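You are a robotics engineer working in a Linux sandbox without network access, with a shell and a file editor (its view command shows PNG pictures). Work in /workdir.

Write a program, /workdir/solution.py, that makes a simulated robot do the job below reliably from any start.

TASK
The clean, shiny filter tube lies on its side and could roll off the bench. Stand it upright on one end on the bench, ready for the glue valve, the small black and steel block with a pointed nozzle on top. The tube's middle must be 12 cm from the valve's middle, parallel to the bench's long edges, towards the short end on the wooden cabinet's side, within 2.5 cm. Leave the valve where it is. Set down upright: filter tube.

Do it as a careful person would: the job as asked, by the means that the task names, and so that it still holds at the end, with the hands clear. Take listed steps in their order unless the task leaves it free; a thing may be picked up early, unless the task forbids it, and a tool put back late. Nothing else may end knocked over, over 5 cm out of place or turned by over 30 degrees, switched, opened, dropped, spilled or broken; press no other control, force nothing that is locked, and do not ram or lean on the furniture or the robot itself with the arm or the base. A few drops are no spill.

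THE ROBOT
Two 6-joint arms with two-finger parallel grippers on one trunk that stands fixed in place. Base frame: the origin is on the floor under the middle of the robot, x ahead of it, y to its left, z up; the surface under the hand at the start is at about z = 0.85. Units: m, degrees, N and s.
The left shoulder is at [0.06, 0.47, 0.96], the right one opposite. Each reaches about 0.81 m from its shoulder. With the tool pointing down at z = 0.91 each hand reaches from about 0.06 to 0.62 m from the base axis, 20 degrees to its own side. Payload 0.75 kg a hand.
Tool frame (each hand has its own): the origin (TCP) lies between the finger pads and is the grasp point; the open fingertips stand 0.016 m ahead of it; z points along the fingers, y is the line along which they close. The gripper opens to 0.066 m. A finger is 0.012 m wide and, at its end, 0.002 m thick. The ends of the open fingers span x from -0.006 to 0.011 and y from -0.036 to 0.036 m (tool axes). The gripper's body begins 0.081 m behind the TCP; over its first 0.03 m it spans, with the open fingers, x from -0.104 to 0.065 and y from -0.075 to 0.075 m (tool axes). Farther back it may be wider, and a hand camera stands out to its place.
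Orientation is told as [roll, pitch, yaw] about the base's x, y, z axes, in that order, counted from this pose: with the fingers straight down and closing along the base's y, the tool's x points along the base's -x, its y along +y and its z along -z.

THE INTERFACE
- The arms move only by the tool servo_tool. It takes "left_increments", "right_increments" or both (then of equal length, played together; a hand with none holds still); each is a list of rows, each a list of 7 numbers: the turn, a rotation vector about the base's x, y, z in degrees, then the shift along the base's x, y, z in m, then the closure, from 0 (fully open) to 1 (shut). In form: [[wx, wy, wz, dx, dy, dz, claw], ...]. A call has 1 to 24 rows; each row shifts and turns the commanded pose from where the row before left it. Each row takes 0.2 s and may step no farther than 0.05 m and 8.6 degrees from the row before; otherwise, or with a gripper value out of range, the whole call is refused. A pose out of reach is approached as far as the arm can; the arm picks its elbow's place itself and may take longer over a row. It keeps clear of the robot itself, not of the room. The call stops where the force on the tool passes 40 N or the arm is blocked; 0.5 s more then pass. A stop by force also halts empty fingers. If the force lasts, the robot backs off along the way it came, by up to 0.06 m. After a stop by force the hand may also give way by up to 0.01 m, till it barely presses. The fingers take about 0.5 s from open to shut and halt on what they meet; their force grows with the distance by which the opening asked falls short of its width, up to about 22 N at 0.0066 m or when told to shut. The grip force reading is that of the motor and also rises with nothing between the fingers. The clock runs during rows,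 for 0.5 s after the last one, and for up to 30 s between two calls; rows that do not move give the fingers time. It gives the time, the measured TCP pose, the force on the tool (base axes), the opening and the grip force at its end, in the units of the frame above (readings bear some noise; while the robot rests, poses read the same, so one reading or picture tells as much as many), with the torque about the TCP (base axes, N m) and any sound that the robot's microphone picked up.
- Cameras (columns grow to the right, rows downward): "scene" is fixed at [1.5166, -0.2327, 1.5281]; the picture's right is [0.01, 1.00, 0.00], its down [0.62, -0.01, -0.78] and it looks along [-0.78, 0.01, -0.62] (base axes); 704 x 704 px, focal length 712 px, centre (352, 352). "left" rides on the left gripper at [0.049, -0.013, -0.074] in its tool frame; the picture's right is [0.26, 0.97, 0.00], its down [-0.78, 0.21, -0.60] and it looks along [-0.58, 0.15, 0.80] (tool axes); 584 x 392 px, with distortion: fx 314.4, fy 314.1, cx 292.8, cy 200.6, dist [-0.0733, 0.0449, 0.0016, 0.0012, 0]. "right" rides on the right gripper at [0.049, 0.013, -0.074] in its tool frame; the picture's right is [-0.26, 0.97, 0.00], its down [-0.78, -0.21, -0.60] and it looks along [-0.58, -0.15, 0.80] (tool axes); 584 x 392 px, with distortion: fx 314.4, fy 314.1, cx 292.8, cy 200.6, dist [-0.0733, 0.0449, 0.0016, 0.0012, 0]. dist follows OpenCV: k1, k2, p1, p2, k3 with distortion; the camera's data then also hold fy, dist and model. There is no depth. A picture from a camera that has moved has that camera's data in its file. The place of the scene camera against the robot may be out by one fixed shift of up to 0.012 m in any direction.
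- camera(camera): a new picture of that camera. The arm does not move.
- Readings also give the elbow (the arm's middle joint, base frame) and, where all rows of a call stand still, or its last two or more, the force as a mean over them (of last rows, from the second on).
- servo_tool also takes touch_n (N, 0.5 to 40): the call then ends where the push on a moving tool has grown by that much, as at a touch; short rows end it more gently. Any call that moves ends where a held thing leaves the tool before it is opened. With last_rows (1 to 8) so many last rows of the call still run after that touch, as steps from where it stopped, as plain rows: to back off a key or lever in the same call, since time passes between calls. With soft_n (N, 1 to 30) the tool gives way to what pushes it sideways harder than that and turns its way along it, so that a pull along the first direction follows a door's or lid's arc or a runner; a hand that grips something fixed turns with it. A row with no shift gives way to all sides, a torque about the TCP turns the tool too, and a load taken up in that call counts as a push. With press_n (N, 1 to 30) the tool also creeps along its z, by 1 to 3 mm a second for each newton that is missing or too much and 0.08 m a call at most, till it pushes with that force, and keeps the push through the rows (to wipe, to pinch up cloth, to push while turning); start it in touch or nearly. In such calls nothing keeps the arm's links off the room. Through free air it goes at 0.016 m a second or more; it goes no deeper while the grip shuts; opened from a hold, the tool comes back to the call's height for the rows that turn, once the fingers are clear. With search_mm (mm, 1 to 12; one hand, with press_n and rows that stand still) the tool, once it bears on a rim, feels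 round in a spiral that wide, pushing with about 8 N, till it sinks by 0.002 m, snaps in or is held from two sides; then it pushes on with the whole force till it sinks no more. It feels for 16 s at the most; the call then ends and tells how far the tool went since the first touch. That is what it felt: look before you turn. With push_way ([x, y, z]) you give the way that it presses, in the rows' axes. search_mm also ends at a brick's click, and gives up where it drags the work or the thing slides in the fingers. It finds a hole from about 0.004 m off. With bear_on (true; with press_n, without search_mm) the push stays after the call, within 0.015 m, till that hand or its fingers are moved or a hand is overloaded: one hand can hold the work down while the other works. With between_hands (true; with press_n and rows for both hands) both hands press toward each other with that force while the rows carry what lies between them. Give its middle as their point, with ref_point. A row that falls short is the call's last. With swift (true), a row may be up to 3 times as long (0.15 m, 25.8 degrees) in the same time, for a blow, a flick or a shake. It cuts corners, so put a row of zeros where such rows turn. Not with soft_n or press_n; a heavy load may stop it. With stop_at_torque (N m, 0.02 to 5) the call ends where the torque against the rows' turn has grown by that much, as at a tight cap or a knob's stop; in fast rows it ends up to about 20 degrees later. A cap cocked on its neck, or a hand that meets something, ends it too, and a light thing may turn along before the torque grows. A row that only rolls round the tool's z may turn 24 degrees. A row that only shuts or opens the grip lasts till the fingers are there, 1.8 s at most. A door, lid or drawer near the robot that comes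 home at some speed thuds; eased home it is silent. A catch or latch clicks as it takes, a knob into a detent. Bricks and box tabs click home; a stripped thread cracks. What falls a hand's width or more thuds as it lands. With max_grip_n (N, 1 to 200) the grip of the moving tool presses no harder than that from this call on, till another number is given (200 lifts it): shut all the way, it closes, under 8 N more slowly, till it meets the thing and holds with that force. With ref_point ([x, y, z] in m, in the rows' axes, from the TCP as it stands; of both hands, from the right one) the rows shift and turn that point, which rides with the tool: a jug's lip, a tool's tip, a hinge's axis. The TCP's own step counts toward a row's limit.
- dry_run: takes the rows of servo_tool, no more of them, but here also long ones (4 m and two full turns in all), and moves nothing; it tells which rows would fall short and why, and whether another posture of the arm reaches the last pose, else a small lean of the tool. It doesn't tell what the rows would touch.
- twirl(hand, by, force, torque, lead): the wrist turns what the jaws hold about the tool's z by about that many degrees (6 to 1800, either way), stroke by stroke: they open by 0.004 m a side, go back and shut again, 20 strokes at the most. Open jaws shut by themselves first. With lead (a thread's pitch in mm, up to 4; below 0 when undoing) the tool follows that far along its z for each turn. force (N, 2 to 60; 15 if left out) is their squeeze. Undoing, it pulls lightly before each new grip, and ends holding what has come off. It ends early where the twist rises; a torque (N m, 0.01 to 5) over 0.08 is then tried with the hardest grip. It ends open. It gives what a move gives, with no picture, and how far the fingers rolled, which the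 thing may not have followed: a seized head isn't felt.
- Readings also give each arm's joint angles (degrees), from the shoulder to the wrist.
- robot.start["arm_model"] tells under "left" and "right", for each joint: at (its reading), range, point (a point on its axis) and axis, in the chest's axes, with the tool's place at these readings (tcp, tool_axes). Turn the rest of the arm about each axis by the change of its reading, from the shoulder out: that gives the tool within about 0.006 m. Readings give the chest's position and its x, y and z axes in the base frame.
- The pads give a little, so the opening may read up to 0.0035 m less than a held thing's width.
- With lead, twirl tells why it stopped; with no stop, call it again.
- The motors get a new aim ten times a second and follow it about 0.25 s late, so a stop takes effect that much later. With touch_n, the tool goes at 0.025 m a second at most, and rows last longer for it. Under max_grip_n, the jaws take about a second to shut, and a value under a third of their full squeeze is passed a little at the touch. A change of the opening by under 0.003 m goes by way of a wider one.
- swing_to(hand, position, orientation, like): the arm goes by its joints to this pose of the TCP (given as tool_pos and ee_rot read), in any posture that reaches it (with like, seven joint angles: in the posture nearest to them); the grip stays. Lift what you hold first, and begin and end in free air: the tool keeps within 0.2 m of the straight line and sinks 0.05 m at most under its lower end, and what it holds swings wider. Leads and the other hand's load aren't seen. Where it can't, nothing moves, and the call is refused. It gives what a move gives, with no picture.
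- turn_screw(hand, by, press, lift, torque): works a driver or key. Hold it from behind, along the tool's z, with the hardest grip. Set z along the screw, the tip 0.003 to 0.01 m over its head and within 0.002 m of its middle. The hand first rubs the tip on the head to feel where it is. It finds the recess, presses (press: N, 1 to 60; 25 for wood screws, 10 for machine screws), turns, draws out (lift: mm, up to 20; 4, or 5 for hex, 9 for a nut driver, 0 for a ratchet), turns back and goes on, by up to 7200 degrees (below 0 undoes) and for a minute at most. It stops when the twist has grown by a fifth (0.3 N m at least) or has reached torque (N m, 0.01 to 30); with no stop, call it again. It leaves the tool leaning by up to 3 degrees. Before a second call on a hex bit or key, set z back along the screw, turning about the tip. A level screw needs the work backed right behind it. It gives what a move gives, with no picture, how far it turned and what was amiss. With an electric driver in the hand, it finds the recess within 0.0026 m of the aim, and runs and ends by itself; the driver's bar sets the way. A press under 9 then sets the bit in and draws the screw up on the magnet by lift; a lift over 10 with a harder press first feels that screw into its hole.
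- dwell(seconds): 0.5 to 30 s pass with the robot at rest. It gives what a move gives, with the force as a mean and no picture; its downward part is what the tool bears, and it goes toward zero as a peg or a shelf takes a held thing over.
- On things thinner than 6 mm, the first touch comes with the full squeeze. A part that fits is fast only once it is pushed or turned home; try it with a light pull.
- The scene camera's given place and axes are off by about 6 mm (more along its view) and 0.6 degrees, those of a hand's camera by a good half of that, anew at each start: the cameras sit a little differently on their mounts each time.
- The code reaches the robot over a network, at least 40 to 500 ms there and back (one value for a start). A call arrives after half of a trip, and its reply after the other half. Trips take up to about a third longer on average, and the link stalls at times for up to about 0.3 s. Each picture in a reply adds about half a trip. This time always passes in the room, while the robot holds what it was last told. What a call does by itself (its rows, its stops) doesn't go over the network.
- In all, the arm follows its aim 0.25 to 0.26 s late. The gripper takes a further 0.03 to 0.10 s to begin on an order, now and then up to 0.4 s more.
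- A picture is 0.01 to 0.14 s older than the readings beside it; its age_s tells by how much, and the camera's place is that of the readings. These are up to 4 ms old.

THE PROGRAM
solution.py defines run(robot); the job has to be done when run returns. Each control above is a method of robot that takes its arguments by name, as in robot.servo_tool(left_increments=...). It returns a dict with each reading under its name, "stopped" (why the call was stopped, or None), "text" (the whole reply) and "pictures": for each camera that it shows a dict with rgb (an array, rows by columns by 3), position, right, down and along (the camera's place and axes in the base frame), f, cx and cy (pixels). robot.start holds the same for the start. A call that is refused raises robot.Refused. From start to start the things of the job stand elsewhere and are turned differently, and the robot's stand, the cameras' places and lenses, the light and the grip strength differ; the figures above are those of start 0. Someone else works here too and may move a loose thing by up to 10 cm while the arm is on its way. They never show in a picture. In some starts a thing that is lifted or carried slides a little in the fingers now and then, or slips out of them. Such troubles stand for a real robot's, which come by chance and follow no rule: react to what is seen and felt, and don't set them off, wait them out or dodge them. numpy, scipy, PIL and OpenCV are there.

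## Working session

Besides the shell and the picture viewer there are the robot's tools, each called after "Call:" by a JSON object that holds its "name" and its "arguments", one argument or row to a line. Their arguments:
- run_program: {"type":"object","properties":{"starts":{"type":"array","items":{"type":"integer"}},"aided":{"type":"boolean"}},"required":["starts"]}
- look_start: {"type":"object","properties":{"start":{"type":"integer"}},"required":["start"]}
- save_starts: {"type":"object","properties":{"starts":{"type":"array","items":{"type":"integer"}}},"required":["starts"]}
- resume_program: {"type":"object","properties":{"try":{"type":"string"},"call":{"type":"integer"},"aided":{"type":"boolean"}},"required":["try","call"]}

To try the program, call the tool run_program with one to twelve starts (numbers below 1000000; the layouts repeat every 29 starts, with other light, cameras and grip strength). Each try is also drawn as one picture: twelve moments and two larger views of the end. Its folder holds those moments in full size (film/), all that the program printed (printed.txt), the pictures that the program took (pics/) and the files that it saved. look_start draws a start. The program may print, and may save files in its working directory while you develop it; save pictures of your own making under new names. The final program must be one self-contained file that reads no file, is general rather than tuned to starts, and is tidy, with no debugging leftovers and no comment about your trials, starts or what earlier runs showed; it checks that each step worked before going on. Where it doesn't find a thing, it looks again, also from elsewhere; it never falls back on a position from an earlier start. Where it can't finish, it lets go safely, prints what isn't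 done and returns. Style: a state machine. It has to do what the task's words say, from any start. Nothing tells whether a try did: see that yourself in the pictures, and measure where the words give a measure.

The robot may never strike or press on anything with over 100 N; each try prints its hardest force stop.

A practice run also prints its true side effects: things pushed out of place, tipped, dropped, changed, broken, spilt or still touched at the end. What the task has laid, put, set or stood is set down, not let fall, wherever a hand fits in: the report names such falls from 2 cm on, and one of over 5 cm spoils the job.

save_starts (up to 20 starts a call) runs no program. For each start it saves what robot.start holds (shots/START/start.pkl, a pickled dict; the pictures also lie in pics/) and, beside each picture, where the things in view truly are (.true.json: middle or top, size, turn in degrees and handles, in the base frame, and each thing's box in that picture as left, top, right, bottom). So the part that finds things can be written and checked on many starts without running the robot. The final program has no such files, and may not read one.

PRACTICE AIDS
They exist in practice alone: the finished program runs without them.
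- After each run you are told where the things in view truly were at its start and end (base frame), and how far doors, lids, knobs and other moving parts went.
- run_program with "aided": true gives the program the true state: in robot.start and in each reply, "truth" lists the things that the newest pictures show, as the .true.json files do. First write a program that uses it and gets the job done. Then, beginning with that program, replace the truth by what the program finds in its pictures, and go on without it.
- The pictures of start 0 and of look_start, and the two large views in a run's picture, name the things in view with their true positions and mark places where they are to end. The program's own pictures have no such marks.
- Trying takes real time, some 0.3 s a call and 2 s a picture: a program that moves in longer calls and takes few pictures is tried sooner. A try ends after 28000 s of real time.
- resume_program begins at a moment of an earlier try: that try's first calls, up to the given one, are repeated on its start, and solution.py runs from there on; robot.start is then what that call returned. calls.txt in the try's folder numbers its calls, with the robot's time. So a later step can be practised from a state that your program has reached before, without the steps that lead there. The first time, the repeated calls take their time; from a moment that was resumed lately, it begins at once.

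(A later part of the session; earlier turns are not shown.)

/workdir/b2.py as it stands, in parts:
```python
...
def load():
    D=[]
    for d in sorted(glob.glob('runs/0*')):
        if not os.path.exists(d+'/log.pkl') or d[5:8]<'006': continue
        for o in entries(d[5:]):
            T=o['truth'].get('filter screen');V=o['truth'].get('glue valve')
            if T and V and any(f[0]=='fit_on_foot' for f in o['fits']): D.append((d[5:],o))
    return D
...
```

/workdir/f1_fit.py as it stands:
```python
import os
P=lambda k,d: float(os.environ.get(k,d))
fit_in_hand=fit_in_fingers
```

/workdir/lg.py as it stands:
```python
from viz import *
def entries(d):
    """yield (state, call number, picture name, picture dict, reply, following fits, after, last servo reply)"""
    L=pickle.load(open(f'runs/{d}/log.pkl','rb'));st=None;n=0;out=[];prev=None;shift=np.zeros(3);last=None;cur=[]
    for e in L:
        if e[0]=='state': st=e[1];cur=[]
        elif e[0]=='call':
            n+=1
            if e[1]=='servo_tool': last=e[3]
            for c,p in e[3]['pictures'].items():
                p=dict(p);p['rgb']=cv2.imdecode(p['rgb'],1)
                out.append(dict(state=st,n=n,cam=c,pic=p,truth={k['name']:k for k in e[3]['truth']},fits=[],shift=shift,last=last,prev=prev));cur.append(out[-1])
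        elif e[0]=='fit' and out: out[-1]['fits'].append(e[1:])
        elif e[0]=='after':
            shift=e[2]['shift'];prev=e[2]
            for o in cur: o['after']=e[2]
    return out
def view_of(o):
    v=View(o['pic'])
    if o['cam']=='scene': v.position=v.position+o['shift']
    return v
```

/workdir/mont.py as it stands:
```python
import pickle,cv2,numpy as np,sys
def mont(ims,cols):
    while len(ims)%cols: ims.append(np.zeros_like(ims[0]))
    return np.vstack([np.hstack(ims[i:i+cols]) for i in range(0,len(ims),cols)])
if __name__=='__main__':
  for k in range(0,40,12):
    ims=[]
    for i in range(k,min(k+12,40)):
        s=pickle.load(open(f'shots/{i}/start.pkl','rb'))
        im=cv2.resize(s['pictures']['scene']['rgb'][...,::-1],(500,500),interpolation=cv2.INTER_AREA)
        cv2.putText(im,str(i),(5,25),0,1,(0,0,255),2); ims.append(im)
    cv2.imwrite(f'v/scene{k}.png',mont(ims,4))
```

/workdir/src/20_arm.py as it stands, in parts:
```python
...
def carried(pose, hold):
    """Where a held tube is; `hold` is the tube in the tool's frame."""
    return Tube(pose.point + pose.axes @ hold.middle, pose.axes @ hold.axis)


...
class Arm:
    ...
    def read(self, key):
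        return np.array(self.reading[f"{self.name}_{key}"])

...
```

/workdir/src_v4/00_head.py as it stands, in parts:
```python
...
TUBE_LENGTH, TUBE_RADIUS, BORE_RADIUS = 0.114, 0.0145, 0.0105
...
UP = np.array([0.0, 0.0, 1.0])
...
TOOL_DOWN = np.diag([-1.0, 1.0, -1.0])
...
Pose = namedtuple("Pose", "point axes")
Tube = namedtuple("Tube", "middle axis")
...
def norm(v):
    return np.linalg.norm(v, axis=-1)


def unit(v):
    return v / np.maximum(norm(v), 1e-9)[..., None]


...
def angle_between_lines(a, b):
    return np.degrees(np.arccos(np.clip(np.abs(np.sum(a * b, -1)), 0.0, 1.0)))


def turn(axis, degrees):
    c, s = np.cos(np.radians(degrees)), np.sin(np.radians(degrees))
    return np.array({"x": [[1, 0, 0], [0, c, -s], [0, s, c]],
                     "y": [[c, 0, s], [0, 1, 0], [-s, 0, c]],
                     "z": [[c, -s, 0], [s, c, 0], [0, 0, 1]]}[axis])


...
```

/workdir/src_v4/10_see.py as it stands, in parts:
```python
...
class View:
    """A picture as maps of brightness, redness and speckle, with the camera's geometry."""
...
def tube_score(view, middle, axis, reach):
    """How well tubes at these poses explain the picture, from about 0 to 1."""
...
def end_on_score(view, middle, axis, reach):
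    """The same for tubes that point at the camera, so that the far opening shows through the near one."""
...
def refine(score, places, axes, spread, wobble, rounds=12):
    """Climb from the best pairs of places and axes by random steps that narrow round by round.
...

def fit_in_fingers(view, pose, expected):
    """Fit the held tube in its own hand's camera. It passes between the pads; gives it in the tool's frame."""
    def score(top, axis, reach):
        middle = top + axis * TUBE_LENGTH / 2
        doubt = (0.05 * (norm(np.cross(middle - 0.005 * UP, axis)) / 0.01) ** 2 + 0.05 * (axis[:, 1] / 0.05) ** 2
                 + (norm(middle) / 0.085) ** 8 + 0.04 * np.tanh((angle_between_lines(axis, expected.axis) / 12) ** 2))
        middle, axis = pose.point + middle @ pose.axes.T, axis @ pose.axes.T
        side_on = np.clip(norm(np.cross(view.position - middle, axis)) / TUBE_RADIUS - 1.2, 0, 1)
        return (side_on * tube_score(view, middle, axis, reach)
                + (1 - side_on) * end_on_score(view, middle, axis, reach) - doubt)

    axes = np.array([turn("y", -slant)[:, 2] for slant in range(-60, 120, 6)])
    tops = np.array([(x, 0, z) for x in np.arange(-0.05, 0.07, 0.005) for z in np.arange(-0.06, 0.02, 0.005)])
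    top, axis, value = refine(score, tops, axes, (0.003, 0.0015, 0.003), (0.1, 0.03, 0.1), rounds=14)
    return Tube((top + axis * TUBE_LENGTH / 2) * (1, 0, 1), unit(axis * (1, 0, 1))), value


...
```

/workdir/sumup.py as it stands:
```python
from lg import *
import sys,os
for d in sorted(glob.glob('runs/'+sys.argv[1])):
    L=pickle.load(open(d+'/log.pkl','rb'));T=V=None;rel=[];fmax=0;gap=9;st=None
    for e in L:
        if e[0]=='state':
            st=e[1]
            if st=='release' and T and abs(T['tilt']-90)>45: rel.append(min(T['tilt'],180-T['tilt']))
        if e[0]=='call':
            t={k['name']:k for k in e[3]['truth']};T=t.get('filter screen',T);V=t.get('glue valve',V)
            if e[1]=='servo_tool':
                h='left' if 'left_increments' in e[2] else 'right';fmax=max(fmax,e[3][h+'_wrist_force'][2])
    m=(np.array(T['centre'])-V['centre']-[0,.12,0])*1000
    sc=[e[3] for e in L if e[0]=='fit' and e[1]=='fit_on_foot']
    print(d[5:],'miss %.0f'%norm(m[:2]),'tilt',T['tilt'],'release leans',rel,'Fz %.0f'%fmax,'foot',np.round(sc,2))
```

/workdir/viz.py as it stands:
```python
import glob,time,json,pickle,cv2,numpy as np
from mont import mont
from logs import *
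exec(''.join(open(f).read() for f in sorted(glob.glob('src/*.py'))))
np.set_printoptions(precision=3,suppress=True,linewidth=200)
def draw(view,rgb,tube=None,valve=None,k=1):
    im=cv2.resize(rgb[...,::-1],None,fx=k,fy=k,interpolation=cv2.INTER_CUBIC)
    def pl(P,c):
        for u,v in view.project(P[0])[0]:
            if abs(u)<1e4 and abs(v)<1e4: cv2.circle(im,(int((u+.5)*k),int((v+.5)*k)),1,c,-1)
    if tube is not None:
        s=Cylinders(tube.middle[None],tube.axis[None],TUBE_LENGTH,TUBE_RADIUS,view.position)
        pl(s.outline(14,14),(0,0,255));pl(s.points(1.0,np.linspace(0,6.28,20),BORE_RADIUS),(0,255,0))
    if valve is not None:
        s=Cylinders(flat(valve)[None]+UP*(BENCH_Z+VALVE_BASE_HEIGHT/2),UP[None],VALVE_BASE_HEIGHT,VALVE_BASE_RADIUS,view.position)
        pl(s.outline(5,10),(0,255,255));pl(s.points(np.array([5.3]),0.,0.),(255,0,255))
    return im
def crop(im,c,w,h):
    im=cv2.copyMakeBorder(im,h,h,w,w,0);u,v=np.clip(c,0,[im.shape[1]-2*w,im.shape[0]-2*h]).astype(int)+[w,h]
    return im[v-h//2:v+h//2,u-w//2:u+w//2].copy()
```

```bash
cd /workdir; python sumup.py '024*'; python show.py 024_start301 024_start309 024_start311 | cut -c1-330; cat runs/024_start301/printed.txt | head -20; ls runs/024_start301
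```

```text
024_start300 miss 6 tilt 0 release leans [3] Fz 15 foot [0.75 0.71]
024_start301 miss 4 tilt 0 release leans [2] Fz 16 foot [0.81 0.86]
024_start302 miss 7 tilt 0 release leans [2] Fz 16 foot [0.73 0.75]
024_start303 miss 6 tilt 0 release leans [3] Fz 14 foot [0.63 0.64]
024_start304 miss 9 tilt 0 release leans [4] Fz 15 foot [0.75 0.7 ]
024_start305 miss 8 tilt 0 release leans [2] Fz 16 foot [0.76 0.75]
024_start306 miss 4 tilt 0 release leans [2] Fz 15 foot [0.75 0.69]
024_start307 miss 8 tilt 0 release leans [5] Fz 18 foot [0.76 0.78]
024_start308 miss 12 tilt 0 release leans [5] Fz 16 foot [0.62 0.68]
024_start309 miss 8 tilt 0 release leans [4] Fz 14 foot [0.74 0.75]
024_start310 miss 7 tilt 0 release leans [4] Fz 12 foot [0.7  0.71]
024_start311 miss 2 tilt 180 release leans [1] Fz 15 foot [0.79 0.73]
runs/024_start301
  SURVEY T(443 120 14) y0 t90 valve (584 -235) 0.76; _tube (401 136 14) yaw0 tilt0 0.82;
  PLAN left c4.2 th60 (401 136 14) yaw0 tilt0 az0
  APPROACH T(443 120 14) y0 t90 _hand (461 114 8) yaw-1 tilt3 0.83; T(443 120 14) y0 t90 valve (584 -236) 0.76; _tube (401 137 14) yaw-1 tilt0 0.81; shift(0 0)
  PLAN left c4.1 th60 (461 114 8) yaw-1 tilt0 az0
  APPROACH T(443 120 14) y0 t90 _hand (458 117 6) yaw-2 tilt4 0.85; T(443 120 14) y0 t90 valve (584 -236) 0.76; _tube (401 137 14) yaw-1 tilt0 0.81; shift(57 -19)
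  ALIGN T(443 120 14) y0 t90 _hand (454 117 9) yaw-2 tilt4 0.86;
  GRIP 28.3/2 25.3/3 23.4/5 20.6/6 20.0/11 20.0/16 | #19 t26 p(435 116 20) w27.6 T(443 118 14) y0 t90
  CARRY T(443 117 40) y0 t90 H(s63 a14 p9 0.62) T(407 33 53) y2 t90 H(s61 a11 p8 0.66) left c3.9 th60 (420 30 14) yaw0 tilt0 az0 | #25 t33 p(400 30 58) w27.6 T(407 33 53) y2 t90
  SET_DOWN 55.1/1 52.3/3 50.1/4 46.5/6 42.9/5 39.5/6 34.9/5 31.3/5 26.9/6 22.0/5 19.5/6 19.4/10 19.3/14 | #39 t48 p(401 27 19) w27.6 T(408 30 14) y2 t90
  RELEASE | #45 t58 p(234 370 240) w66.0 T(408 29 14) y2 t90
  SURVEY T(408 29 14) y2 t90 valve (641 -255) 0.76; _tube (425 22 14) yaw4 tilt0 0.80;
  PLAN right c0.7 th52 (425 22 14) yaw4 tilt0 az0
  APPROACH T(408 29 14) y2 t90 _hand (430 18 6) yaw0 tilt3 0.81; T(408 29 14) y2 t90 valve (641 -255) 0.76; _tube (424 22 14) yaw3 tilt0 0.83; shift(62 -23)
  ALIGN T(408 29 14) y2 t90 _hand (424 19 7) yaw-0 tilt2 0.84;
  GRIP 23.7/2 23.1/4 20.0/5 18.4/9 18.4/11 18.3/16 | #60 t78 p(404 20 19) w27.3 T(408 23 16) y3 t90
  CARRY !!the tube is not in the fingers right c0.5 th52 (645 -139 57) lean0 az-0 | #62 t80 p(405 21 44) w17.9 T(408 23 14) y3 t90
  RECOVER
  SURVEY T(408 39 15) y3 t90 valve (646 -259) 0.76; _tube (429 30 14) yaw3 tilt0 0.84;
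  PLAN right c0.7 th52 (429 30 14) yaw3 tilt0 az0
  APPROACH T(408 39 15) y3 t90 _hand (428 27 6) yaw0 tilt3 0.80; T(408 39 15) y3 t90 valve (646 -259) 0.76; _tube (429 30 14) yaw3 tilt0 0.83; shift(61 -27)
  ALIGN T(408 39 15) y3 t90 _hand (424 28 7) yaw1 tilt2 0.83;
  GRIP 25.4/4 21.5/3 18.2/4 18.0/7 18.0/10 18.2/13 | #82 t101 p(403 27 18) w27.3 T(409 31 15) y4 t90
  CARRY T(410 32 37) y4 t90 H(s53 a16 p8 0.76) T(487 -2 50) y-64 t80 H(s52 a16 p10 0.70) T(560 -49 74) y18 t52 H(s49 a16 p8 0.77) T(623 -114 96) y49 t15 H(s49 a20 p8 0.79) T(643 -139 92) y59 t2 H(s50 a20 p7 0.76) right c0.5 th52 (643 -142 57) lean0 az-1 | #93 t118 p(640 -141 104) w27.3 T(643 -139 92) y59 t2
  SET_DOWN 102.7/-1 101.5/-1 99.8/-0 97.7/1 95.6/0 95.3/2 93.7/2 92.3/2 90.2/3 90.3/5 88.7/5 86.1/5 81.9/5 77.1/5 73.0/5 69.9/4 69.8/7 69.5/9 69.1/10 | #113 t138 p(642 -143 69) w27.3 T(644 -141 57) y60 t2
  INSPECT T(643 -141 57) y59 t2 H(s52 a19 p8 0.78) T(643 -141 57) y59 t2 valve (644 -262) 0.75; _foot (672 -158 58) lean2 0.81; shift(38 -11)
  CARRY T(647 -139 92) y60 t2 H(s52 a18 p8 0.76) T(617 -126 100) y60 t1 H(s52 a19 p8 0.78) right c0.1 th53 (620 -126 57) lean0 az2 | #120 t144 p(614 -128 112) w27.3 T(617 -126 100) y60 t1
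  SET_DOWN 110.0/-1 110.9/1 106.6/0 106.8/2 105.2/2 105.6/4 103.4/4 102.4/6 99.8/5 95.8/5 92.0/5 87.8/6 83.4/5 79.7/5 75.4/6 71.1/6 70.1/7 70.2/9 70.1/10 | #140 t163 p(614 -127 70) w27.3 T(616 -125 57) y61 t2
  INSPECT T(616 -125 57) y61 t2 H(s53 a19 p8 0.79) T(616 -125 57) y61 t2 valve (621 -245) 0.75; _foot (621 -126 57) lean2 0.86; shift(38 -11)
  RELEASE | #150 t180 p(231 -371 244) w66.0 T(617 -124 57) y61 t0
  SURVEY T(617 -124 57) y61 t0 valve (622 -246) 0.76; _tube (622 -126 57) lean0 0.86;
runs/024_start309
  SURVEY T(443 70 14) y0 t90 valve (469 -235) 0.84; _tube (428 58 14) yaw-2 tilt0 0.69;
  PLAN left c1.2 th60 (428 58 14) yaw-2 tilt0 az0
  APPROACH T(443 70 14) y0 t90 _hand (459 84 -10) yaw1 tilt0 0.74; T(443 70 14) y0 t90 valve (469 -236) 0.84; _tube (428 58 14) yaw-2 tilt0 0.69; shift(31 26)
  PLAN left c2.0 th60 (459 84 -10) yaw1 tilt0 az0
  APPROACH T(443 70 14) y0 t90 _hand (459 83 -6) yaw1 tilt0 0.74; T(443 70 14) y0 t90 valve (500 -209) 0.84; _tube (459 83 14) yaw-0 tilt0 0.68; shift(31 26)
  ALIGN T(443 70 14) y0 t90 _hand (458 83 -0) yaw2 tilt-1 0.69;
  GRIP 17.8/2 15.1/5 13.3/7 13.3/10 13.2/14 | #18 t26 p(439 80 13) w27.6 T(443 67 14) y0 t90
  CARRY T(445 68 33) y1 t89 H(s52 a36 p18 0.41) !!the tube slid in the fingers left c0.9 th52 (500 -89 57) lean0 az-72 | #21 t28 p(440 80 44) w28.2 T(445 68 45) y1 t90
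  RECOVER
  CARRY T(447 68 59) y1 t89 H(s54 a33 p15 0.39) T(478 -80 133) y-70 t22 H(s50 a31 p13 0.45) T(493 -100 112) y-61 t5 H(s49 a30 p12 0.45) left c0.2 th52 (500 -89 57) lean0 az-72 | #27 t40 p(496 -76 123) w27.5 T(493 -100 113) y-61 t5
  SET_DOWN 116.4/6 113.7/5 109.7/6 105.1/6 102.3/6 98.2/5 94.9/6 89.6/5 84.4/4 82.1/6 77.9/5 73.9/6 70.4/6 67.1/6 66.9/8 66.8/8 66.7/9 | #45 t63 p(498 -74 66) w27.5 T(494 -99 57) y-61 t1
  INSPECT T(494 -99 57) y-61 t1 H(s47 a34 p13 0.44) T(493 -99 57) y-61 t1 valve (500 -210) 0.84; _foot (509 -85 58) lean3 0.74; shift(24 21)
  CARRY T(499 -101 105) y-60 t1 H(s46 a36 p14 0.38) T(489 -106 113) y-52 t2 H(s51 a14 p18 0.47) !!the tube slid in the fingers left c0.2 th51 (494 -95 57) lean0 az-62 | #52 t71 p(489 -82 119) w27.5 T(489 -106 113) y-52 t2
  RECOVER
  CARRY T(489 -105 113) y-52 t2 H(s45 a38 p13 0.35) !!the tube slid in the fingers left c0.2 th45 (494 -95 57) lean0 az-72 | #53 t71 p(489 -82 119) w27.5 T(489 -106 113) y-52 t2
  RECOVER
  CARRY T(489 -105 113) y-52 t2 H(s45 a34 p13 0.37) T(487 -103 137) y-52 t5 H(s46 a38 p15 0.40) left c1.0 th45 (494 -95 57) lean0 az-62 | #56 t77 p(486 -81 144) w27.5 T(487 -103 137) y-52 t5
  SET_DOWN 142.2/6 138.9/7 136.1/6 133.3/6 128.0/6 123.4/6 118.8/6 118.7/6 113.1/5 108.1/6 106.6/6 102.2/6 97.8/6 94.3/5 89.9/5 87.7/5 83.2/6 78.0/6 74.8/7 70.6/5 65.5/4 65.2/7 64.8/9 64.6/10 | #81 t107 p(486 -82 64) w27.5 T(486 -106 57) y-52 t2
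  INSPECT T(485 -106 57) y-52 t2 H(s48 a14 p17 0.51) !!the tube slid in the fingers shift(24 21)
  RECOVER
  CARRY T(487 -107 92) y-52 t2 H(s46 a15 p17 0.49) T(487 -105 94) y-52 t3 H(s46 a15 p17 0.46) left c0.2 th48 (494 -95 57) lean0 az-62 | #88 t114 p(487 -82 102) w27.5 T(487 -105 95) y-52 t3
  SET_DOWN 98.7/1 98.6/0 95.4/1 92.2/1 91.4/1 91.0/2 88.8/3 86.0/3 84.0/3 84.5/4 85.1/6 83.3/6 79.1/6 75.1/6 72.4/7 68.3/6 64.1/6 63.9/7 63.9/8 63.7/11 | #109 t139 p(488 -81 64) w27.5 T(486 -106 58) y-52 t4
  INSPECT T(486 -106 58) y-52 t4 H(s48 a14 p17 0.51) T(486 -106 58) y-52 t4 valve (494 -215) 0.83; _foot (496 -95 58) lean3 0.75; shift(24 21)
  RELEASE | #119 t159 p(233 372 248) w65.5 T(489 -108 57) y-52 t0
  SURVEY T(489 -108 57) y-52 t0 valve (494 -215) 0.84; _tube (499 -99 57) lean0 0.88;
runs/024_start311
  SURVEY T(443 170 14) y0 t90 valve (471 -26) 0.95; _tube (436 191 14) yaw1 tilt0 0.72;
  PLAN left c1.2 th52 (436 191 14) yaw1 tilt0 az0
  APPROACH T(443 170 14) y0 t90 _hand (474 189 12) yaw5 tilt3 0.83; T(443 170 14) y0 t90 valve (470 -25) 0.94; _tube (436 191 14) yaw-0 tilt0 0.74; shift(38 -2)
  PLAN left c1.4 th52 (474 189 12) yaw5 tilt0 az0
  APPROACH T(418 248 15) y-71 t90 _hand (430 265 15) yaw-61 tilt-1 0.64; T(418 248 15) y-71 t90 valve (508 -27) 0.95; _tube (452 267 14) yaw-72 tilt-0 0.70; shift(16 -4)
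  PLAN left c1.8 th52 (430 265 15) yaw-61 tilt-0 az0
  APPROACH T(418 248 15) y-71 t90 _hand (430 232 16) yaw-69 tilt2 0.90; T(418 248 15) y-71 t90 valve (486 -29) 0.94; _tube (428 264 14) yaw-68 tilt-0 0.67; shift(18 -37)
  PLAN left c1.4 th52 (430 232 16) yaw-69 tilt0 az0
  APPROACH T(418 248 15) y-71 t90 _hand (426 230 15) yaw-70 tilt3 0.90; T(418 248 15) y-71 t90 valve (488 -62) 0.94; _tube (429 232 14) yaw-68 tilt-0 0.67; shift(15 -39)
  ALIGN T(418 248 15) y-71 t90 _hand (426 233 15) yaw-70 tilt2 0.91;
  GRIP 34.1/4 31.8/5 28.6/6 24.9/6 22.0/9 22.0/15 | #29 t45 p(421 251 21) w27.9 T(422 250 15) y-71 t90
  CARRY T(423 249 39) y-71 t90 H(s54 a12 p4 0.81) T(436 182 92) y41 t126 H(s54 a11 p4 0.80) T(479 49 110) y-11 t177 H(s54 a12 p5 0.83) T(479 45 99) y-11 t179 H(s54 a12 p4 0.85) left c0.3 th52 (484 56 57) lean0 az-4 | #38 t58 p(481 53 106) w27.9 T(479 46 99) y-11 t179
  SET_DOWN 101.6/5 97.1/5 93.7/5 89.6/6 86.0/4 82.0/5 77.2/4 74.3/5 70.0/5 66.0/5 64.4/7 64.5/8 64.5/10 | #52 t74 p(481 53 64) w27.9 T(478 45 57) y-11 t179
  INSPECT T(478 45 57) y-11 t179 H(s53 a12 p4 0.88) T(477 45 57) y-11 t179 valve (485 -64) 0.83; _foot (490 27 57) lean1 0.79; shift(10 -14)
  CARRY T(480 44 132) y-11 t178 H(s52 a10 p4 0.85) T(471 74 108) y-9 t179 H(s52 a13 p4 0.85) left c0.2 th53 (478 81 57) lean0 az-3 | #60 t82 p(472 82 115) w27.9 T(470 74 108) y-9 t179
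  SET_DOWN 112.6/3 110.4/4 107.9/5 104.0/5 99.7/6 95.8/6 91.8/6 87.7/5 84.1/5 79.8/5 75.8/5 71.8/4 69.2/4 64.9/4 64.9/9 64.9/10 64.7/11 | #78 t102 p(476 81 65) w27.9 T(473 74 57) y-9 t179
  INSPECT T(473 74 57) y-9 t179 H(s52 a12 p4 0.90) T(473 74 57) y-9 t179 valve (480 -39) 0.94; _foot (479 80 57) lean1 0.73; shift(10 -14)
  RELEASE | #88 t120 p(232 370 239) w65.7 T(473 75 57) y-9 t180
  SURVEY T(473 75 57) y-9 t180 valve (480 -39) 0.95; _tube (479 82 57) lean0 0.90;
Done: the filter tube stands 2 mm from its place beside the valve.
surv plan appr plan appr alig grip carr set_ rele surv plan appr alig grip carr !the tube is not in the fingers reco surv plan appr alig grip carr set_ insp carr set_ insp rele surv
calls.txt
film
film.png
log.pkl
pics
printed.txt
solution.py
```

```bash
cd /workdir; cat lg.py; cat > s1.py <<'E'
from lg import *
D=[];seen=set()
for d in sorted(glob.glob('runs/0*')):
    try: L=pickle.load(open(d+'/log.pkl','rb'))
    except Exception: continue
    n=d.split('start')[1]
    if n in seen: continue
    st=None;h=None;T=None
    for e in L:
        if e[0]=='state': st=e[1]
        if e[0]=='call':
            t={k['name']:k for k in e[3]['truth']};T=t.get('filter screen',T)
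        if st=='approach' and e[0]=='fit' and e[1]=='fit_near_hand': h=e[2][0]
        if st=='approach' and e[0]=='fit' and e[1]=='find_tube' and h is not None and T:
            c=np.array(T['centre']);D.append([int(n),*(h-c)[:2]*1000,*(e[2][0]-c)[:2]*1000,norm((h-e[2][0])[:2])*1000]);seen.add(n);break
D=np.array(D);print(len(D));print(D[:,1:].mean(0),D[:,1:].std(0));print(D[np.argsort(-D[:,-1])[:10]].round(0))
E
python s1.py; python b7.py 200 | head -8
```

```text
from viz import *
def entries(d):
    """yield (state, call number, picture name, picture dict, reply, following fits, after, last servo reply)"""
    L=pickle.load(open(f'runs/{d}/log.pkl','rb'));st=None;n=0;out=[];prev=None;shift=np.zeros(3);last=None;cur=[]
    for e in L:
        if e[0]=='state': st=e[1];cur=[]
        elif e[0]=='call':
            n+=1
            if e[1]=='servo_tool': last=e[3]
            for c,p in e[3]['pictures'].items():
                p=dict(p);p['rgb']=cv2.imdecode(p['rgb'],1)
                out.append(dict(state=st,n=n,cam=c,pic=p,truth={k['name']:k for k in e[3]['truth']},fits=[],shift=shift,last=last,prev=prev));cur.append(out[-1])
        elif e[0]=='fit' and out: out[-1]['fits'].append(e[1:])
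        elif e[0]=='after':
            shift=e[2]['shift'];prev=e[2]
            for o in cur: o['after']=e[2]
    return out
def view_of(o):
    v=View(o['pic'])
    if o['cam']=='scene': v.position=v.position+o['shift']
    return v
69
[13.749  3.812 -0.826  0.284 27.405] [10.564 13.081 13.546 14.266 14.715]
[[301.  18.  -6. -42.  17.  64.]
 [ 18.  11.  35.  26. -25.  62.]
 [  3.  46.   6.   8. -35.  56.]
 [300. -45. -17.  10.  -9.  56.]
 [  8.  19. -18. -32.  -1.  54.]
 [210.  14.   2.  32. -45.  51.]
 [ 29.  26.  34.  -7.  -1.  48.]
 [  0.  17.  30. -15.  -5.  47.]
 [211.  10. -17. -25.  13.  46.]
 [304.  20. -15.  -0.  26.  46.]]
n tubescore valvescore tubeerr valveerr rel edge side cost bear dist
[[ 200.       0.59     0.692    3.628    1.133    1.085   -1.2      0.213    0.402 -179.518    0.997]
 [ 202.95     0.649    0.751    4.546    4.878    1.511   -1.       0.263    0.437 -174.508    1.009]
 [ 229.5      0.87     0.855   14.904   12.711    4.037   -0.       0.428    0.824  139.284    1.155]
 [ 256.05     0.962    0.948   27.892   28.174    9.42     0.8      0.639    4.495  165.861    1.494]
 [ 259.       1.005    0.963   54.997   45.227   10.897    1.2      0.73     6.205  178.964    1.992]]
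[ 202.      0.59    0.86    4.36    7.08    2.85   -0.      0.43    6.2  -106.32    1.16]
[210.     0.92   0.92  55.    45.23   9.83  -1.     0.36   1.39 140.22   1.15]
```

```bash
cd /workdir; cat viz.py | head -40; cat f1.py; cat h1.py
```

```text
import glob,time,json,pickle,cv2,numpy as np
from mont import mont
from logs import *
exec(''.join(open(f).read() for f in sorted(glob.glob('src/*.py'))))
np.set_printoptions(precision=3,suppress=True,linewidth=200)
def draw(view,rgb,tube=None,valve=None,k=1):
    im=cv2.resize(rgb[...,::-1],None,fx=k,fy=k,interpolation=cv2.INTER_CUBIC)
    def pl(P,c):
        for u,v in view.project(P[0])[0]:
            if abs(u)<1e4 and abs(v)<1e4: cv2.circle(im,(int((u+.5)*k),int((v+.5)*k)),1,c,-1)
    if tube is not None:
        s=Cylinders(tube.middle[None],tube.axis[None],TUBE_LENGTH,TUBE_RADIUS,view.position)
        pl(s.outline(14,14),(0,0,255));pl(s.points(1.0,np.linspace(0,6.28,20),BORE_RADIUS),(0,255,0))
    if valve is not None:
        s=Cylinders(flat(valve)[None]+UP*(BENCH_Z+VALVE_BASE_HEIGHT/2),UP[None],VALVE_BASE_HEIGHT,VALVE_BASE_RADIUS,view.position)
        pl(s.outline(5,10),(0,255,255));pl(s.points(np.array([5.3]),0.,0.),(255,0,255))
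    return im
def crop(im,c,w,h):
    im=cv2.copyMakeBorder(im,h,h,w,w,0);u,v=np.clip(c,0,[im.shape[1]-2*w,im.shape[0]-2*h]).astype(int)+[w,h]
    return im[v-h//2:v+h//2,u-w//2:u+w//2].copy()
from lg import *
import sys,multiprocessing as mp
exec(open('f1_fit.py').read())
D=pickle.load(open('held.pkl','rb'))
def one(i):
    o=D[i];pic=dict(o['pic']);pic['rgb']=cv2.imdecode(pic['rgb'],1);pose=Pose(*o['pose'])
    t0=time.process_time();v=View(pic);t,s=fit_in_hand(v,pose,Tube(*o['hold']) if o['name'][:3]!='018' or P('TRUE',0) else slanted_hold(52));dt=time.process_time()-t0
    hold=Tube(*o['hold']);c=carried(pose,t)
    sl=lambda a:(np.degrees(np.arctan2(-a[0],a[2]))+70)%180-70
    ax=turn('y',-sl(t.axis))[:,2];al=t.middle@ax;perp=t.middle@np.cross([0,1,0],ax)
    lean=angle_between_lines(c.axis,UP);tl=o['T'].get('tilt',np.nan);tl=min(tl,180-tl)
    txt='%d %s s%.2f sl %.0f/%.0f al %.0f/%.0f pp %.0f y%.0f/%.0f lean %.0f/%.0f'%(i,o['name'],s,sl(t.axis),sl(hold.axis),al*1000,hold.middle@hold.axis*1000,perp*1000,t.middle[1]*1000,np.degrees(t.axis[1]),lean,tl)
    im=draw(v,pic['rgb'],c);cv2.putText(im,'%d %.2f sl%.0f/%.0f L%.0f/%.0f'%(i,s,sl(t.axis),sl(hold.axis),lean,tl),(3,385),0,.9,(0,255,255),2)
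    return txt,s,lean-tl,dt,cv2.imencode('.jpg',im)[1],sl(t.axis)-sl(hold.axis),perp
if __name__=='__main__':
    cv2.setNumThreads(1)
    R=mp.Pool(2).map(one,range(len(D)))
    pickle.dump(R,open('f1.pkl','wb'))
    s,e,dt=np.array([r[1:4] for r in R]).T
    for r in R:
        if abs(r[2])>8 or '-v' in sys.argv: print(r[0])
    print('n',len(R),'bad',(np.abs(e)>8).sum(),'rms',np.sqrt(np.nanmean(e[np.abs(e)<=8]**2)),'score pct',np.percentile(s,[0,2,10,50,90]),'cpu',dt.mean())
# true in-hand pose at each call while held
from lg import *
import sys
def true_axis(T):
    y,t=np.radians([T['yaw'],T['tilt']])
    return y,t
for d in sorted(glob.glob('runs/'+sys.argv[1])):
    L=pickle.load(open(d+'/log.pkl','rb'));n=0;print(d)
    for e in L:
        if e[0]=='state': st=e[1]
        if e[0]!='call': continue
        n+=1
        if e[1]!='servo_tool': continue
        h='left' if 'left_increments' in e[2] else 'right';rows=np.array(e[2][h+'_increments']);r=e[3]
        if rows[-1,6]<1: continue
        T={k['name']:k for k in r['truth']}.get('filter screen')
        if not T: continue
        if st=='set_down' and n%5: continue
        pose=Pose(np.array(r[h+'_tool_pos']),Rotation.from_euler("xyz", r[h+"_ee_rot"], degrees=True).as_matrix() @ TOOL_DOWN)
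        m=pose.axes.T@(np.array(T['centre'])-pose.point)
        print(st[:5],n,'rows',len(rows),'t%.1f'%r['t'],'p',np.round((pose.point-[0,0,.85])*1000),'mid in tool',np.round(m*1000),'w%.1f'%(r[h+'_gripper_width']*1000),'f',r[h+'_finger_force'],'T',np.round((np.array(T['centre'])-[0,0,.85])*1000),T['yaw'],T['tilt'])
print(T)
```

```bash
cd /workdir; cat > g1.py <<'E'
from lg import *
import sys
E_=entries(sys.argv[1]);ims=[]
for o in E_:
    f=[x for x in o['fits'] if x[0]=='fit_in_fingers']
    if not f: continue
    r=o['last'];h=o['cam']
    pose=Pose(np.array(r[h+'_tool_pos']),Rotation.from_euler("xyz", r[h+"_ee_rot"], degrees=True).as_matrix() @ TOOL_DOWN)
    im=draw(View(o['pic']),o['pic']['rgb'],carried(pose,Tube(*f[0][1])))
    cv2.putText(im,'%d %.2f'%(o['n'],f[0][2]),(3,385),0,.9,(0,255,255),2);ims.append(im)
sel=[ims[int(i)] for i in sys.argv[2:]]
while len(sel)%2: sel.append(sel[0]*0)
cv2.imwrite('v/i.png',np.vstack([np.hstack(sel[i:i+2]) for i in range(0,len(sel),2)]))
print(len(ims))
E
python g1.py 024_start309 0 2 4 6
```

```text
14
```

View /workdir/v/i.png

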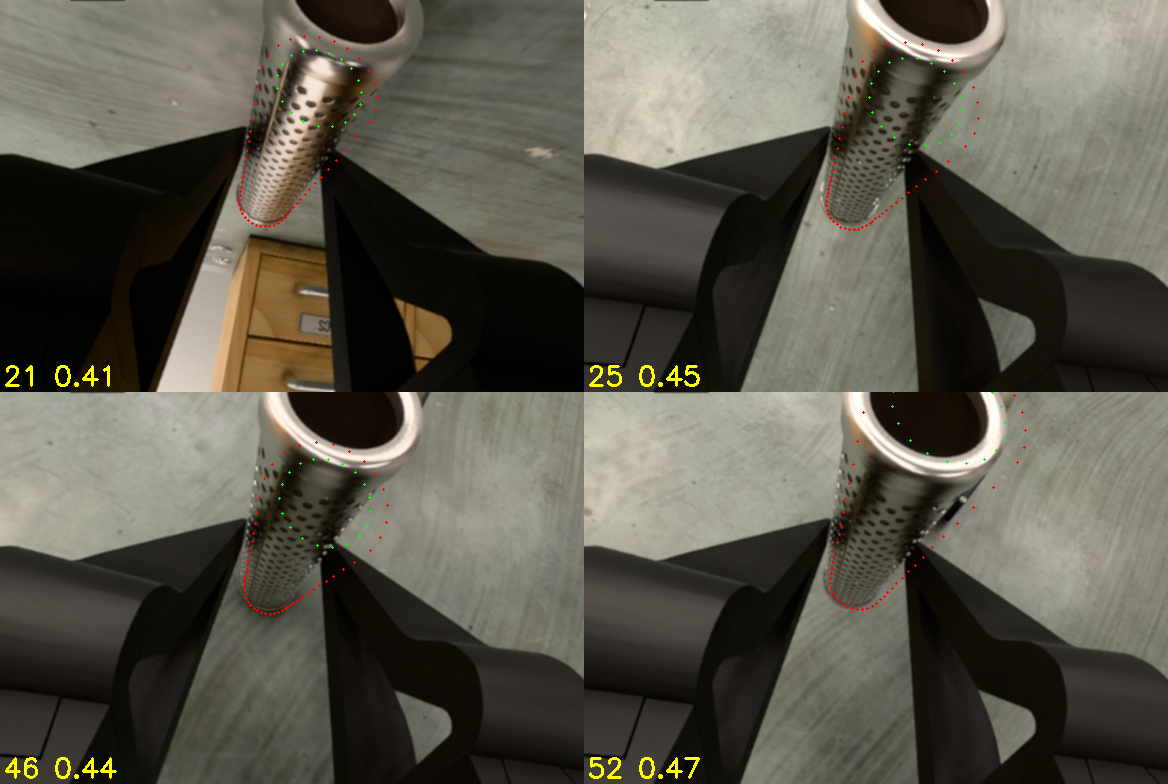

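```bash
cd /workdir; nproc; cat > g2.py <<'E'
from lg import *
D=[]
for d in sorted(glob.glob('runs/019*')+glob.glob('runs/02[1-9]*')):
    L=pickle.load(open(d+'/log.pkl','rb'));last=None;pic=None;hold=None;n=0
    for e in L:
        if e[0]=='call':
            n+=1
            if e[1]=='servo_tool': last=e[3]
            for c,p in e[3]['pictures'].items(): pic=(c,p,{k['name']:k for k in e[3]['truth']}.get('filter screen'))
        if e[0]=='after' and e[1]=='grip' : hold=e[2]['way'][2]
        if e[0]=='fit' and e[1]=='fit_in_fingers' and pic[2]:
            h=pic[0];r=last
            pose=(np.array(r[h+'_tool_pos']),Rotation.from_euler("xyz", r[h+"_ee_rot"], degrees=True).as_matrix() @ TOOL_DOWN)
            D.append(dict(name=d[5:],n=n,pic=pic[1],pose=pose,T=pic[2],hold=hold,old=(e[2],e[3])))
pickle.dump(D,open('held2.pkl','wb'));print(len(D),np.percentile([o['old'][1] for o in D],[0,2,5,10,25,50]))
E
python g2.py
cat > g3.py <<'E'
from lg import *
import sys,os,multiprocessing as mp
P=lambda k,d: float(os.environ.get(k,d))
def fit2(view, pose, expected):
    def score(top, axis, reach):
        middle = top + axis * TUBE_LENGTH / 2
        off = np.cross(middle * (1, 0, 1) - 0.005 * UP, axis)
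        side = middle[:, 1] - axis[:, 1] * np.sum(middle * axis, -1)
        doubt = (P('A',0.05) * (norm(off) / 0.01) ** 2 + P('B',0.05) * (side / 0.01) ** 2 + 0.05 * (axis[:, 1] / 0.05) ** 2
                 + (norm(middle) / 0.085) ** 8 + 0.04 * np.tanh((angle_between_lines(axis, expected.axis) / 12) ** 2))
        middle, axis = pose.point + middle @ pose.axes.T, axis @ pose.axes.T
        side_on = np.clip(norm(np.cross(view.position - middle, axis)) / TUBE_RADIUS - 1.2, 0, 1)
        return (side_on * tube_score(view, middle, axis, reach)
                + (1 - side_on) * end_on_score(view, middle, axis, reach) - doubt)
    axes = np.array([turn("y", -slant)[:, 2] for slant in range(-60, 120, 6)])
    ys=(-P('Y',0.005),0,P('Y',0.005)) if P('Y',0.005) else (0,)
    tops = np.array([(x, y, z) for x in np.arange(-0.05, 0.07, 0.005) for y in ys for z in np.arange(-0.06, 0.02, 0.005)])
    top, axis, value = refine(score, tops, axes, (0.003, P('SY',0.0015), 0.003), (0.1, 0.03, 0.1), rounds=14)
    return Tube((top + axis * TUBE_LENGTH / 2), axis), value
D=pickle.load(open('held2.pkl','rb'))
def one(i):
    o=D[i];pic=dict(o['pic']);pic['rgb']=cv2.imdecode(pic['rgb'],1);pose=Pose(*o['pose'])
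    t0=time.process_time();t,s=fit2(View(pic),pose,Tube(*o['old'][0]) if o['name'][:3]=='021' else Tube(*o['hold']));dt=time.process_time()-t0
    tl=o['T']['tilt'];tl=min(tl,180-tl)
    f=lambda t:angle_between_lines(carried(pose,Tube(t[0],unit(t[1]*(1,0,1)))).axis,UP)-tl
    al=lambda t:t[0]@t[1]*1000
    return s,o['old'][1],f(t),f(o['old'][0]),al(t),al(o['old'][0]),t.middle[1]*1000,dt,np.cross([0,1,0],t[1])@t[0]*1000
if __name__=='__main__':
    cv2.setNumThreads(1)
    I=[i for i in range(len(D)) if D[i]['old'][1]<P('LOW',0.55) or i%int(P('STEP',6))==0]
    R=np.array(mp.Pool(2).map(one,I))
    for i,r in zip(I,R):
        if '-v' in sys.argv and (r[0]<.5 or abs(r[2])>8 or abs(r[4]-r[5])>8): print(i,D[i]['name'],D[i]['n'],r.round(2))
    print(len(I),'score new',np.percentile(R[:,0],[0,5,10,25,50]),'old',np.percentile(R[:,1],[0,5,10,25,50]))
    print('lean rms new/old',np.sqrt((R[:,2:4]**2).mean(0)),'bad',(abs(R[:,2:4])>8).sum(0),'y std',R[:,6].std(),'perp',R[:,8].mean(),R[:,8].std(),'cpu',R[:,7].mean())
E
time python g3.py -v
```

```text
2
462 [0.353 0.434 0.47  0.552 0.652 0.73 ]
75 019_start8 27 [ 0.46  0.44 -3.12 -2.2   5.53  8.87  1.45  1.07  5.96]
88 019_start9 25 [ 0.54  0.46 -2.54  2.81 14.5  31.55  1.41  0.98 13.8 ]
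91 019_start9 47 [ 0.53  0.45 -1.87  3.6  13.78 30.6   1.22  1.   13.58]
101 021_start206 21 [ 0.46  0.42  0.15  0.22 43.29 43.3   0.5   0.98  0.68]
102 021_start206 22 [ 0.45  0.45 -0.79 -0.76 42.49 42.59  0.33  1.01 -0.11]
110 021_start210 24 [ 0.48  0.44 -0.59 -0.54 43.47 42.91 -0.35  1.02 -1.69]
147 021_start220 40 [ 0.49  0.45 -0.21 -0.76 44.82 45.29 -3.89  1.03  2.52]
148 021_start220 78 [  0.44   0.43   7.64   1.93  30.15  27.07  -3.68   1.04 -10.73]
149 021_start220 80 [  0.48   0.47   8.61   8.51  30.26  30.35  -3.96   1.04 -11.22]
186 022_start205 26 [0.47 0.47 0.33 0.29 7.66 7.63 4.59 1.07 5.97]
192 022_start206 28 [ 0.5   0.49 -1.75 -3.16 13.57 14.51  0.71  1.09  8.24]
242 022_start226 87 [ 0.62  0.55  2.11  6.88 11.64 33.17 -5.58  0.99 14.32]
249 022_start227 29 [0.45 0.45 0.88 1.21 9.88 9.85 3.99 0.97 6.52]
250 022_start227 32 [0.49 0.53 2.23 2.22 9.63 9.61 2.89 0.99 4.71]
251 022_start227 35 [0.47 0.51 0.74 0.94 9.45 9.37 4.01 1.01 6.34]
264 023_start206 63 [ 0.4   0.4  -2.11 -2.12 14.15 14.26  0.49  1.05 11.82]
338 023_start226 91 [ 0.7   0.5  -0.08 -0.04 22.1  39.62 -3.97  1.08 16.09]
342 023_start226 124 [ 0.68  0.53 -0.3   2.82 22.16 32.54 -4.4   1.13 16.41]
348 023_start230 25 [ 0.48  0.48 -0.57 -0.53 14.   14.08  2.17  1.09  7.86]
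349 023_start230 27 [ 0.4   0.4  -1.13 -1.08 13.79 13.78  1.34  1.09  8.04]
433 024_start309 21 [ 0.4   0.41 -7.1  -6.75 35.36 36.16  0.96  1.08 17.37]
434 024_start309 23 [ 0.45  0.39  0.32 -4.94 16.46 32.53 -0.83  1.06 21.3 ]
435 024_start309 25 [ 0.43  0.45 -6.14 -6.21 30.35 30.79 -3.12  1.05 12.54]
436 024_start309 27 [ 0.43  0.45 -0.97 -0.9  30.34 30.26 -1.84  1.09 12.37]
437 024_start309 46 [ 0.41  0.44  5.27  5.29 33.65 33.63 -2.92  0.99 12.74]
438 024_start309 50 [ 0.48  0.38  1.07  5.95 12.98 35.52 -3.51  1.02 18.2 ]
439 024_start309 52 [ 0.45  0.47 -1.22 -1.12 13.92 13.81 -3.52  1.06 18.38]
440 024_start309 53 [ 0.47  0.35 -1.48  4.52 13.16 37.84 -3.5   1.07 17.58]
441 024_start309 54 [ 0.46  0.37 -1.04  4.64 13.14 33.51 -3.38  1.03 17.9 ]
442 024_start309 56 [ 0.51  0.4  -0.8  -4.29 13.59 37.75 -3.62  1.11 18.18]
443 024_start309 82 [ 0.48  0.51 -1.62 -1.66 13.72 13.59 -3.97  1.11 17.41]
444 024_start309 86 [ 0.46  0.49 -0.42 -0.43 14.74 14.71 -2.71  1.11 17.48]
445 024_start309 88 [ 0.43  0.46 -0.87 -0.6  15.37 15.06 -5.15  1.04 17.03]
446 024_start309 110 [ 0.48  0.51 -0.34 -0.38 14.01 14.03 -3.55  1.06 17.11]
110 score new [0.397 0.431 0.453 0.501 0.643] old [0.353 0.401 0.44  0.495 0.636]
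lean rms new/old [2.64  2.908] bad [1 1] y std 3.2774419835194375 perp 7.833939577358847 6.082180930595342 cpu 1.0451133457181818
real	0m59.971s
user	1m52.990s
sys	0m3.054s
```

```bash
cd /workdir; sed -i "s/middle \* (1, 0, 1) - 0.005 \* UP/middle * (1, 0, 1) - P('C',0.005) * UP/" g3.py; (A=0.03 B=0.03 C=0.01 python g3.py -v | tail -22; A=0.03 B=0.03 C=0.01 Y=0 python g3.py; A=0.02 B=0.02 C=0.01 python g3.py; A=0.05 B=0.05 C=0.01 python g3.py) 2>&1
```

```text
186 022_start205 26 [ 0.47  0.47 -2.38  0.29  8.71  7.63  5.29  0.96  9.58]
240 022_start226 68 [ 0.68  0.59 -3.23 -7.35 12.08 31.87 -5.62  0.94 14.21]
242 022_start226 87 [ 0.68  0.55  1.73  6.88 12.14 33.17 -5.49  0.94 14.78]
249 022_start227 29 [ 0.44  0.45 -1.49  1.21 13.02  9.85  4.85  0.99 10.59]
250 022_start227 32 [ 0.53  0.53  4.19  2.22 34.04  9.61  4.02  0.96  8.58]
251 022_start227 35 [ 0.48  0.51 -2.37  0.94 12.88  9.37  4.84  0.95 11.05]
264 023_start206 63 [ 0.43  0.4  -2.13 -2.12 14.24 14.26  0.48  0.93 11.99]
338 023_start226 91 [ 0.75  0.5   0.01 -0.04 22.26 39.62 -3.83  0.97 16.38]
342 023_start226 124 [ 0.74  0.53 -0.22  2.82 22.34 32.54 -4.39  1.03 16.61]
348 023_start230 25 [ 0.49  0.48 -0.56 -0.53 14.01 14.08  2.18  1.03  7.89]
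349 023_start230 27 [ 0.41  0.4  -1.11 -1.08 13.87 13.78  1.35  0.99  8.12]
433 024_start309 21 [ 0.54  0.41  0.27 -6.75 18.53 36.16  0.08  0.95 23.5 ]
434 024_start309 23 [ 0.55  0.39  0.42 -4.94 16.56 32.53 -0.83  0.97 21.34]
435 024_start309 25 [ 0.44  0.45 -5.1  -6.21 30.67 30.79 -2.43  0.96 15.27]
436 024_start309 27 [ 0.45  0.45 -4.38 -0.9  37.36 30.26 -1.08  0.94 18.48]
437 024_start309 46 [ 0.46  0.44  3.82  5.29 38.14 33.63 -2.99  0.92 15.4 ]
438 024_start309 50 [ 0.56  0.38  0.95  5.95 13.21 35.52 -3.33  0.93 18.47]
440 024_start309 53 [ 0.54  0.35 -1.12  4.52 13.54 37.84 -3.49  0.95 18.14]
441 024_start309 54 [ 0.53  0.37 -1.09  4.64 13.28 33.51 -3.3   0.95 18.03]
442 024_start309 56 [ 0.58  0.4  -0.72 -4.29 14.16 37.75 -3.62  0.96 18.7 ]
110 score new [0.407 0.45  0.477 0.542 0.669] old [0.353 0.401 0.44  0.495 0.636]
lean rms new/old [2.548 2.908] bad [1 1] y std 3.337831719720194 perp 8.437236375467526 6.328117703495908 cpu 0.9545231215545457
110 score new [0.407 0.453 0.478 0.543 0.672] old [0.353 0.401 0.44  0.495 0.636]
lean rms new/old [2.308 2.908] bad [1 1] y std 3.2664662965279563 perp 8.3069614537505 6.436209270849201 cpu 0.42318662648181826
110 score new [0.294 0.455 0.477 0.55  0.679] old [0.353 0.401 0.44  0.495 0.636]
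lean rms new/old [3.107 2.908] bad [4 1] y std 3.465778127305883 perp 8.563203825831748 6.739820460098673 cpu 0.9920233104909091
110 score new [0.407 0.449 0.463 0.524 0.661] old [0.353 0.401 0.44  0.495 0.636]
lean rms new/old [2.586 2.908] bad [1 1] y std 3.272870572178974 perp 8.191115335380955 6.086094869396061 cpu 1.0178462788545455
```

```bash
cd /workdir; python - <<'E'
s=open('g3.py').read()
old=s[s.index("    top, axis, value = refine(score, tops"):s.index("    return Tube((top + axis")]
new='''    near = norm(tops - expected.middle + expected.axis * TUBE_LENGTH / 2) < P('N', 0.02)
    fits = [refine(score, seeds, axes, (0.003, P('SY',0.0015), 0.003), (0.1, 0.03, 0.1), rounds=14) for seeds in (tops, tops[near]) if len(seeds)]
    top, axis, value = max(fits, key=lambda fit: fit[2])
'''
open('g4.py','w').write(s.replace(old,new))
E
export A=0.03 B=0.03 C=0.01 Y=0; python g3.py -v | tail -22;  python g4.py -v | tail -24
```

```text
240 022_start226 68 [ 0.68  0.59 -3.1  -7.35 12.3  31.87 -5.55  0.46 14.34]
242 022_start226 87 [ 0.68  0.55  1.86  6.88 12.1  33.17 -5.52  0.46 14.79]
249 022_start227 29 [0.46 0.45 1.3  1.21 9.96 9.85 4.21 0.46 6.88]
250 022_start227 32 [0.48 0.53 2.29 2.22 9.61 9.61 2.77 0.46 4.62]
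251 022_start227 35 [0.47 0.51 0.96 0.94 9.44 9.37 4.   0.46 6.17]
264 023_start206 63 [ 0.43  0.4  -2.15 -2.12 14.22 14.26  0.47  0.45 11.96]
338 023_start226 91 [ 0.75  0.5   0.06 -0.04 22.2  39.62 -3.82  0.47 16.36]
342 023_start226 124 [ 0.74  0.53 -0.27  2.82 22.41 32.54 -4.39  0.46 16.7 ]
348 023_start230 25 [ 0.49  0.48 -0.48 -0.53 14.05 14.08  2.19  0.45  7.91]
349 023_start230 27 [ 0.41  0.4  -1.07 -1.08 13.94 13.78  1.43  0.45  8.11]
433 024_start309 21 [ 0.54  0.41  0.1  -6.75 18.38 36.16  0.06  0.47 23.29]
434 024_start309 23 [ 0.55  0.39  0.45 -4.94 16.58 32.53 -0.86  0.46 21.41]
435 024_start309 25 [ 0.44  0.45 -4.65 -6.21 36.37 30.79 -2.68  0.45 17.66]
436 024_start309 27 [ 0.45  0.45 -4.35 -0.9  37.32 30.26 -1.08  0.46 18.46]
437 024_start309 46 [ 0.46  0.44  3.78  5.29 38.14 33.63 -2.95  0.47 15.41]
438 024_start309 50 [ 0.56  0.38  0.86  5.95 13.19 35.52 -3.41  0.46 18.42]
440 024_start309 53 [ 0.54  0.35 -1.08  4.52 13.42 37.84 -3.52  0.45 18.09]
441 024_start309 54 [ 0.53  0.37 -1.05  4.64 13.08 33.51 -3.44  0.48 17.85]
442 024_start309 56 [ 0.58  0.4  -0.74 -4.29 14.25 37.75 -3.61  0.45 18.78]
445 024_start309 88 [ 0.5   0.46 -1.07 -0.6  16.47 15.06 -3.88  0.47 17.42]
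110 score new [0.407 0.453 0.478 0.543 0.672] old [0.353 0.401 0.44  0.495 0.636]
lean rms new/old [2.308 2.908] bad [1 1] y std 3.2664662965279563 perp 8.3069614537505 6.436209270849201 cpu 0.4578905562090911
148 021_start220 78 [ 0.48  0.43  1.94  1.93 27.03 27.07 -3.95  0.65 -6.76]
149 021_start220 80 [  0.5    0.47   8.67   8.51  30.24  30.35  -3.92   0.66 -11.26]
186 022_start205 26 [ 0.47  0.47 -2.3   0.29  8.67  7.63  5.28  0.67  9.52]
240 022_start226 68 [ 0.68  0.59 -3.27 -7.35 12.15 31.87 -5.57  0.65 14.27]
242 022_start226 87 [ 0.68  0.55  1.86  6.88 12.1  33.17 -5.52  0.65 14.79]
249 022_start227 29 [0.46 0.45 1.3  1.21 9.96 9.85 4.21 0.66 6.88]
250 022_start227 32 [0.48 0.53 2.29 2.22 9.61 9.61 2.77 0.67 4.62]
251 022_start227 35 [0.47 0.51 0.99 0.94 9.42 9.37 3.99 0.66 6.24]
264 023_start206 63 [ 0.43  0.4  -2.15 -2.12 14.22 14.26  0.47  0.64 11.96]
338 023_start226 91 [ 0.75  0.5   0.03 -0.04 22.32 39.62 -3.86  0.65 16.47]
342 023_start226 124 [ 0.74  0.53 -0.22  2.82 22.35 32.54 -4.41  0.68 16.6 ]
348 023_start230 25 [ 0.49  0.48 -0.48 -0.53 14.05 14.08  2.19  0.69  7.91]
349 023_start230 27 [ 0.41  0.4  -1.07 -1.08 13.94 13.78  1.43  0.72  8.11]
433 024_start309 21 [ 0.55  0.41 -0.64 -6.75 17.03 36.16 -0.45  0.65 21.85]
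434 024_start309 23 [ 0.55  0.39  0.45 -4.94 16.58 32.53 -0.86  0.65 21.41]
435 024_start309 25 [ 0.44  0.45 -4.65 -6.21 36.37 30.79 -2.68  0.65 17.66]
436 024_start309 27 [ 0.45  0.45 -4.36 -0.9  37.23 30.26 -1.08  0.64 18.42]
437 024_start309 46 [ 0.46  0.44  3.78  5.29 38.14 33.63 -2.95  0.68 15.41]
438 024_start309 50 [ 0.56  0.38  0.98  5.95 13.24 35.52 -3.39  0.69 18.49]
440 024_start309 53 [ 0.54  0.35 -1.16  4.52 13.6  37.84 -3.5   0.7  18.15]
441 024_start309 54 [ 0.53  0.37 -1.05  4.64 13.08 33.51 -3.44  0.69 17.85]
442 024_start309 56 [ 0.58  0.4  -0.73 -4.29 14.13 37.75 -3.61  0.7  18.64]
110 score new [0.407 0.456 0.479 0.544 0.673] old [0.353 0.401 0.44  0.495 0.636]
lean rms new/old [2.366 2.908] bad [1 1] y std 3.260448276208138 perp 8.27113839755029 6.4267854964838556 cpu 0.667884695309091
```

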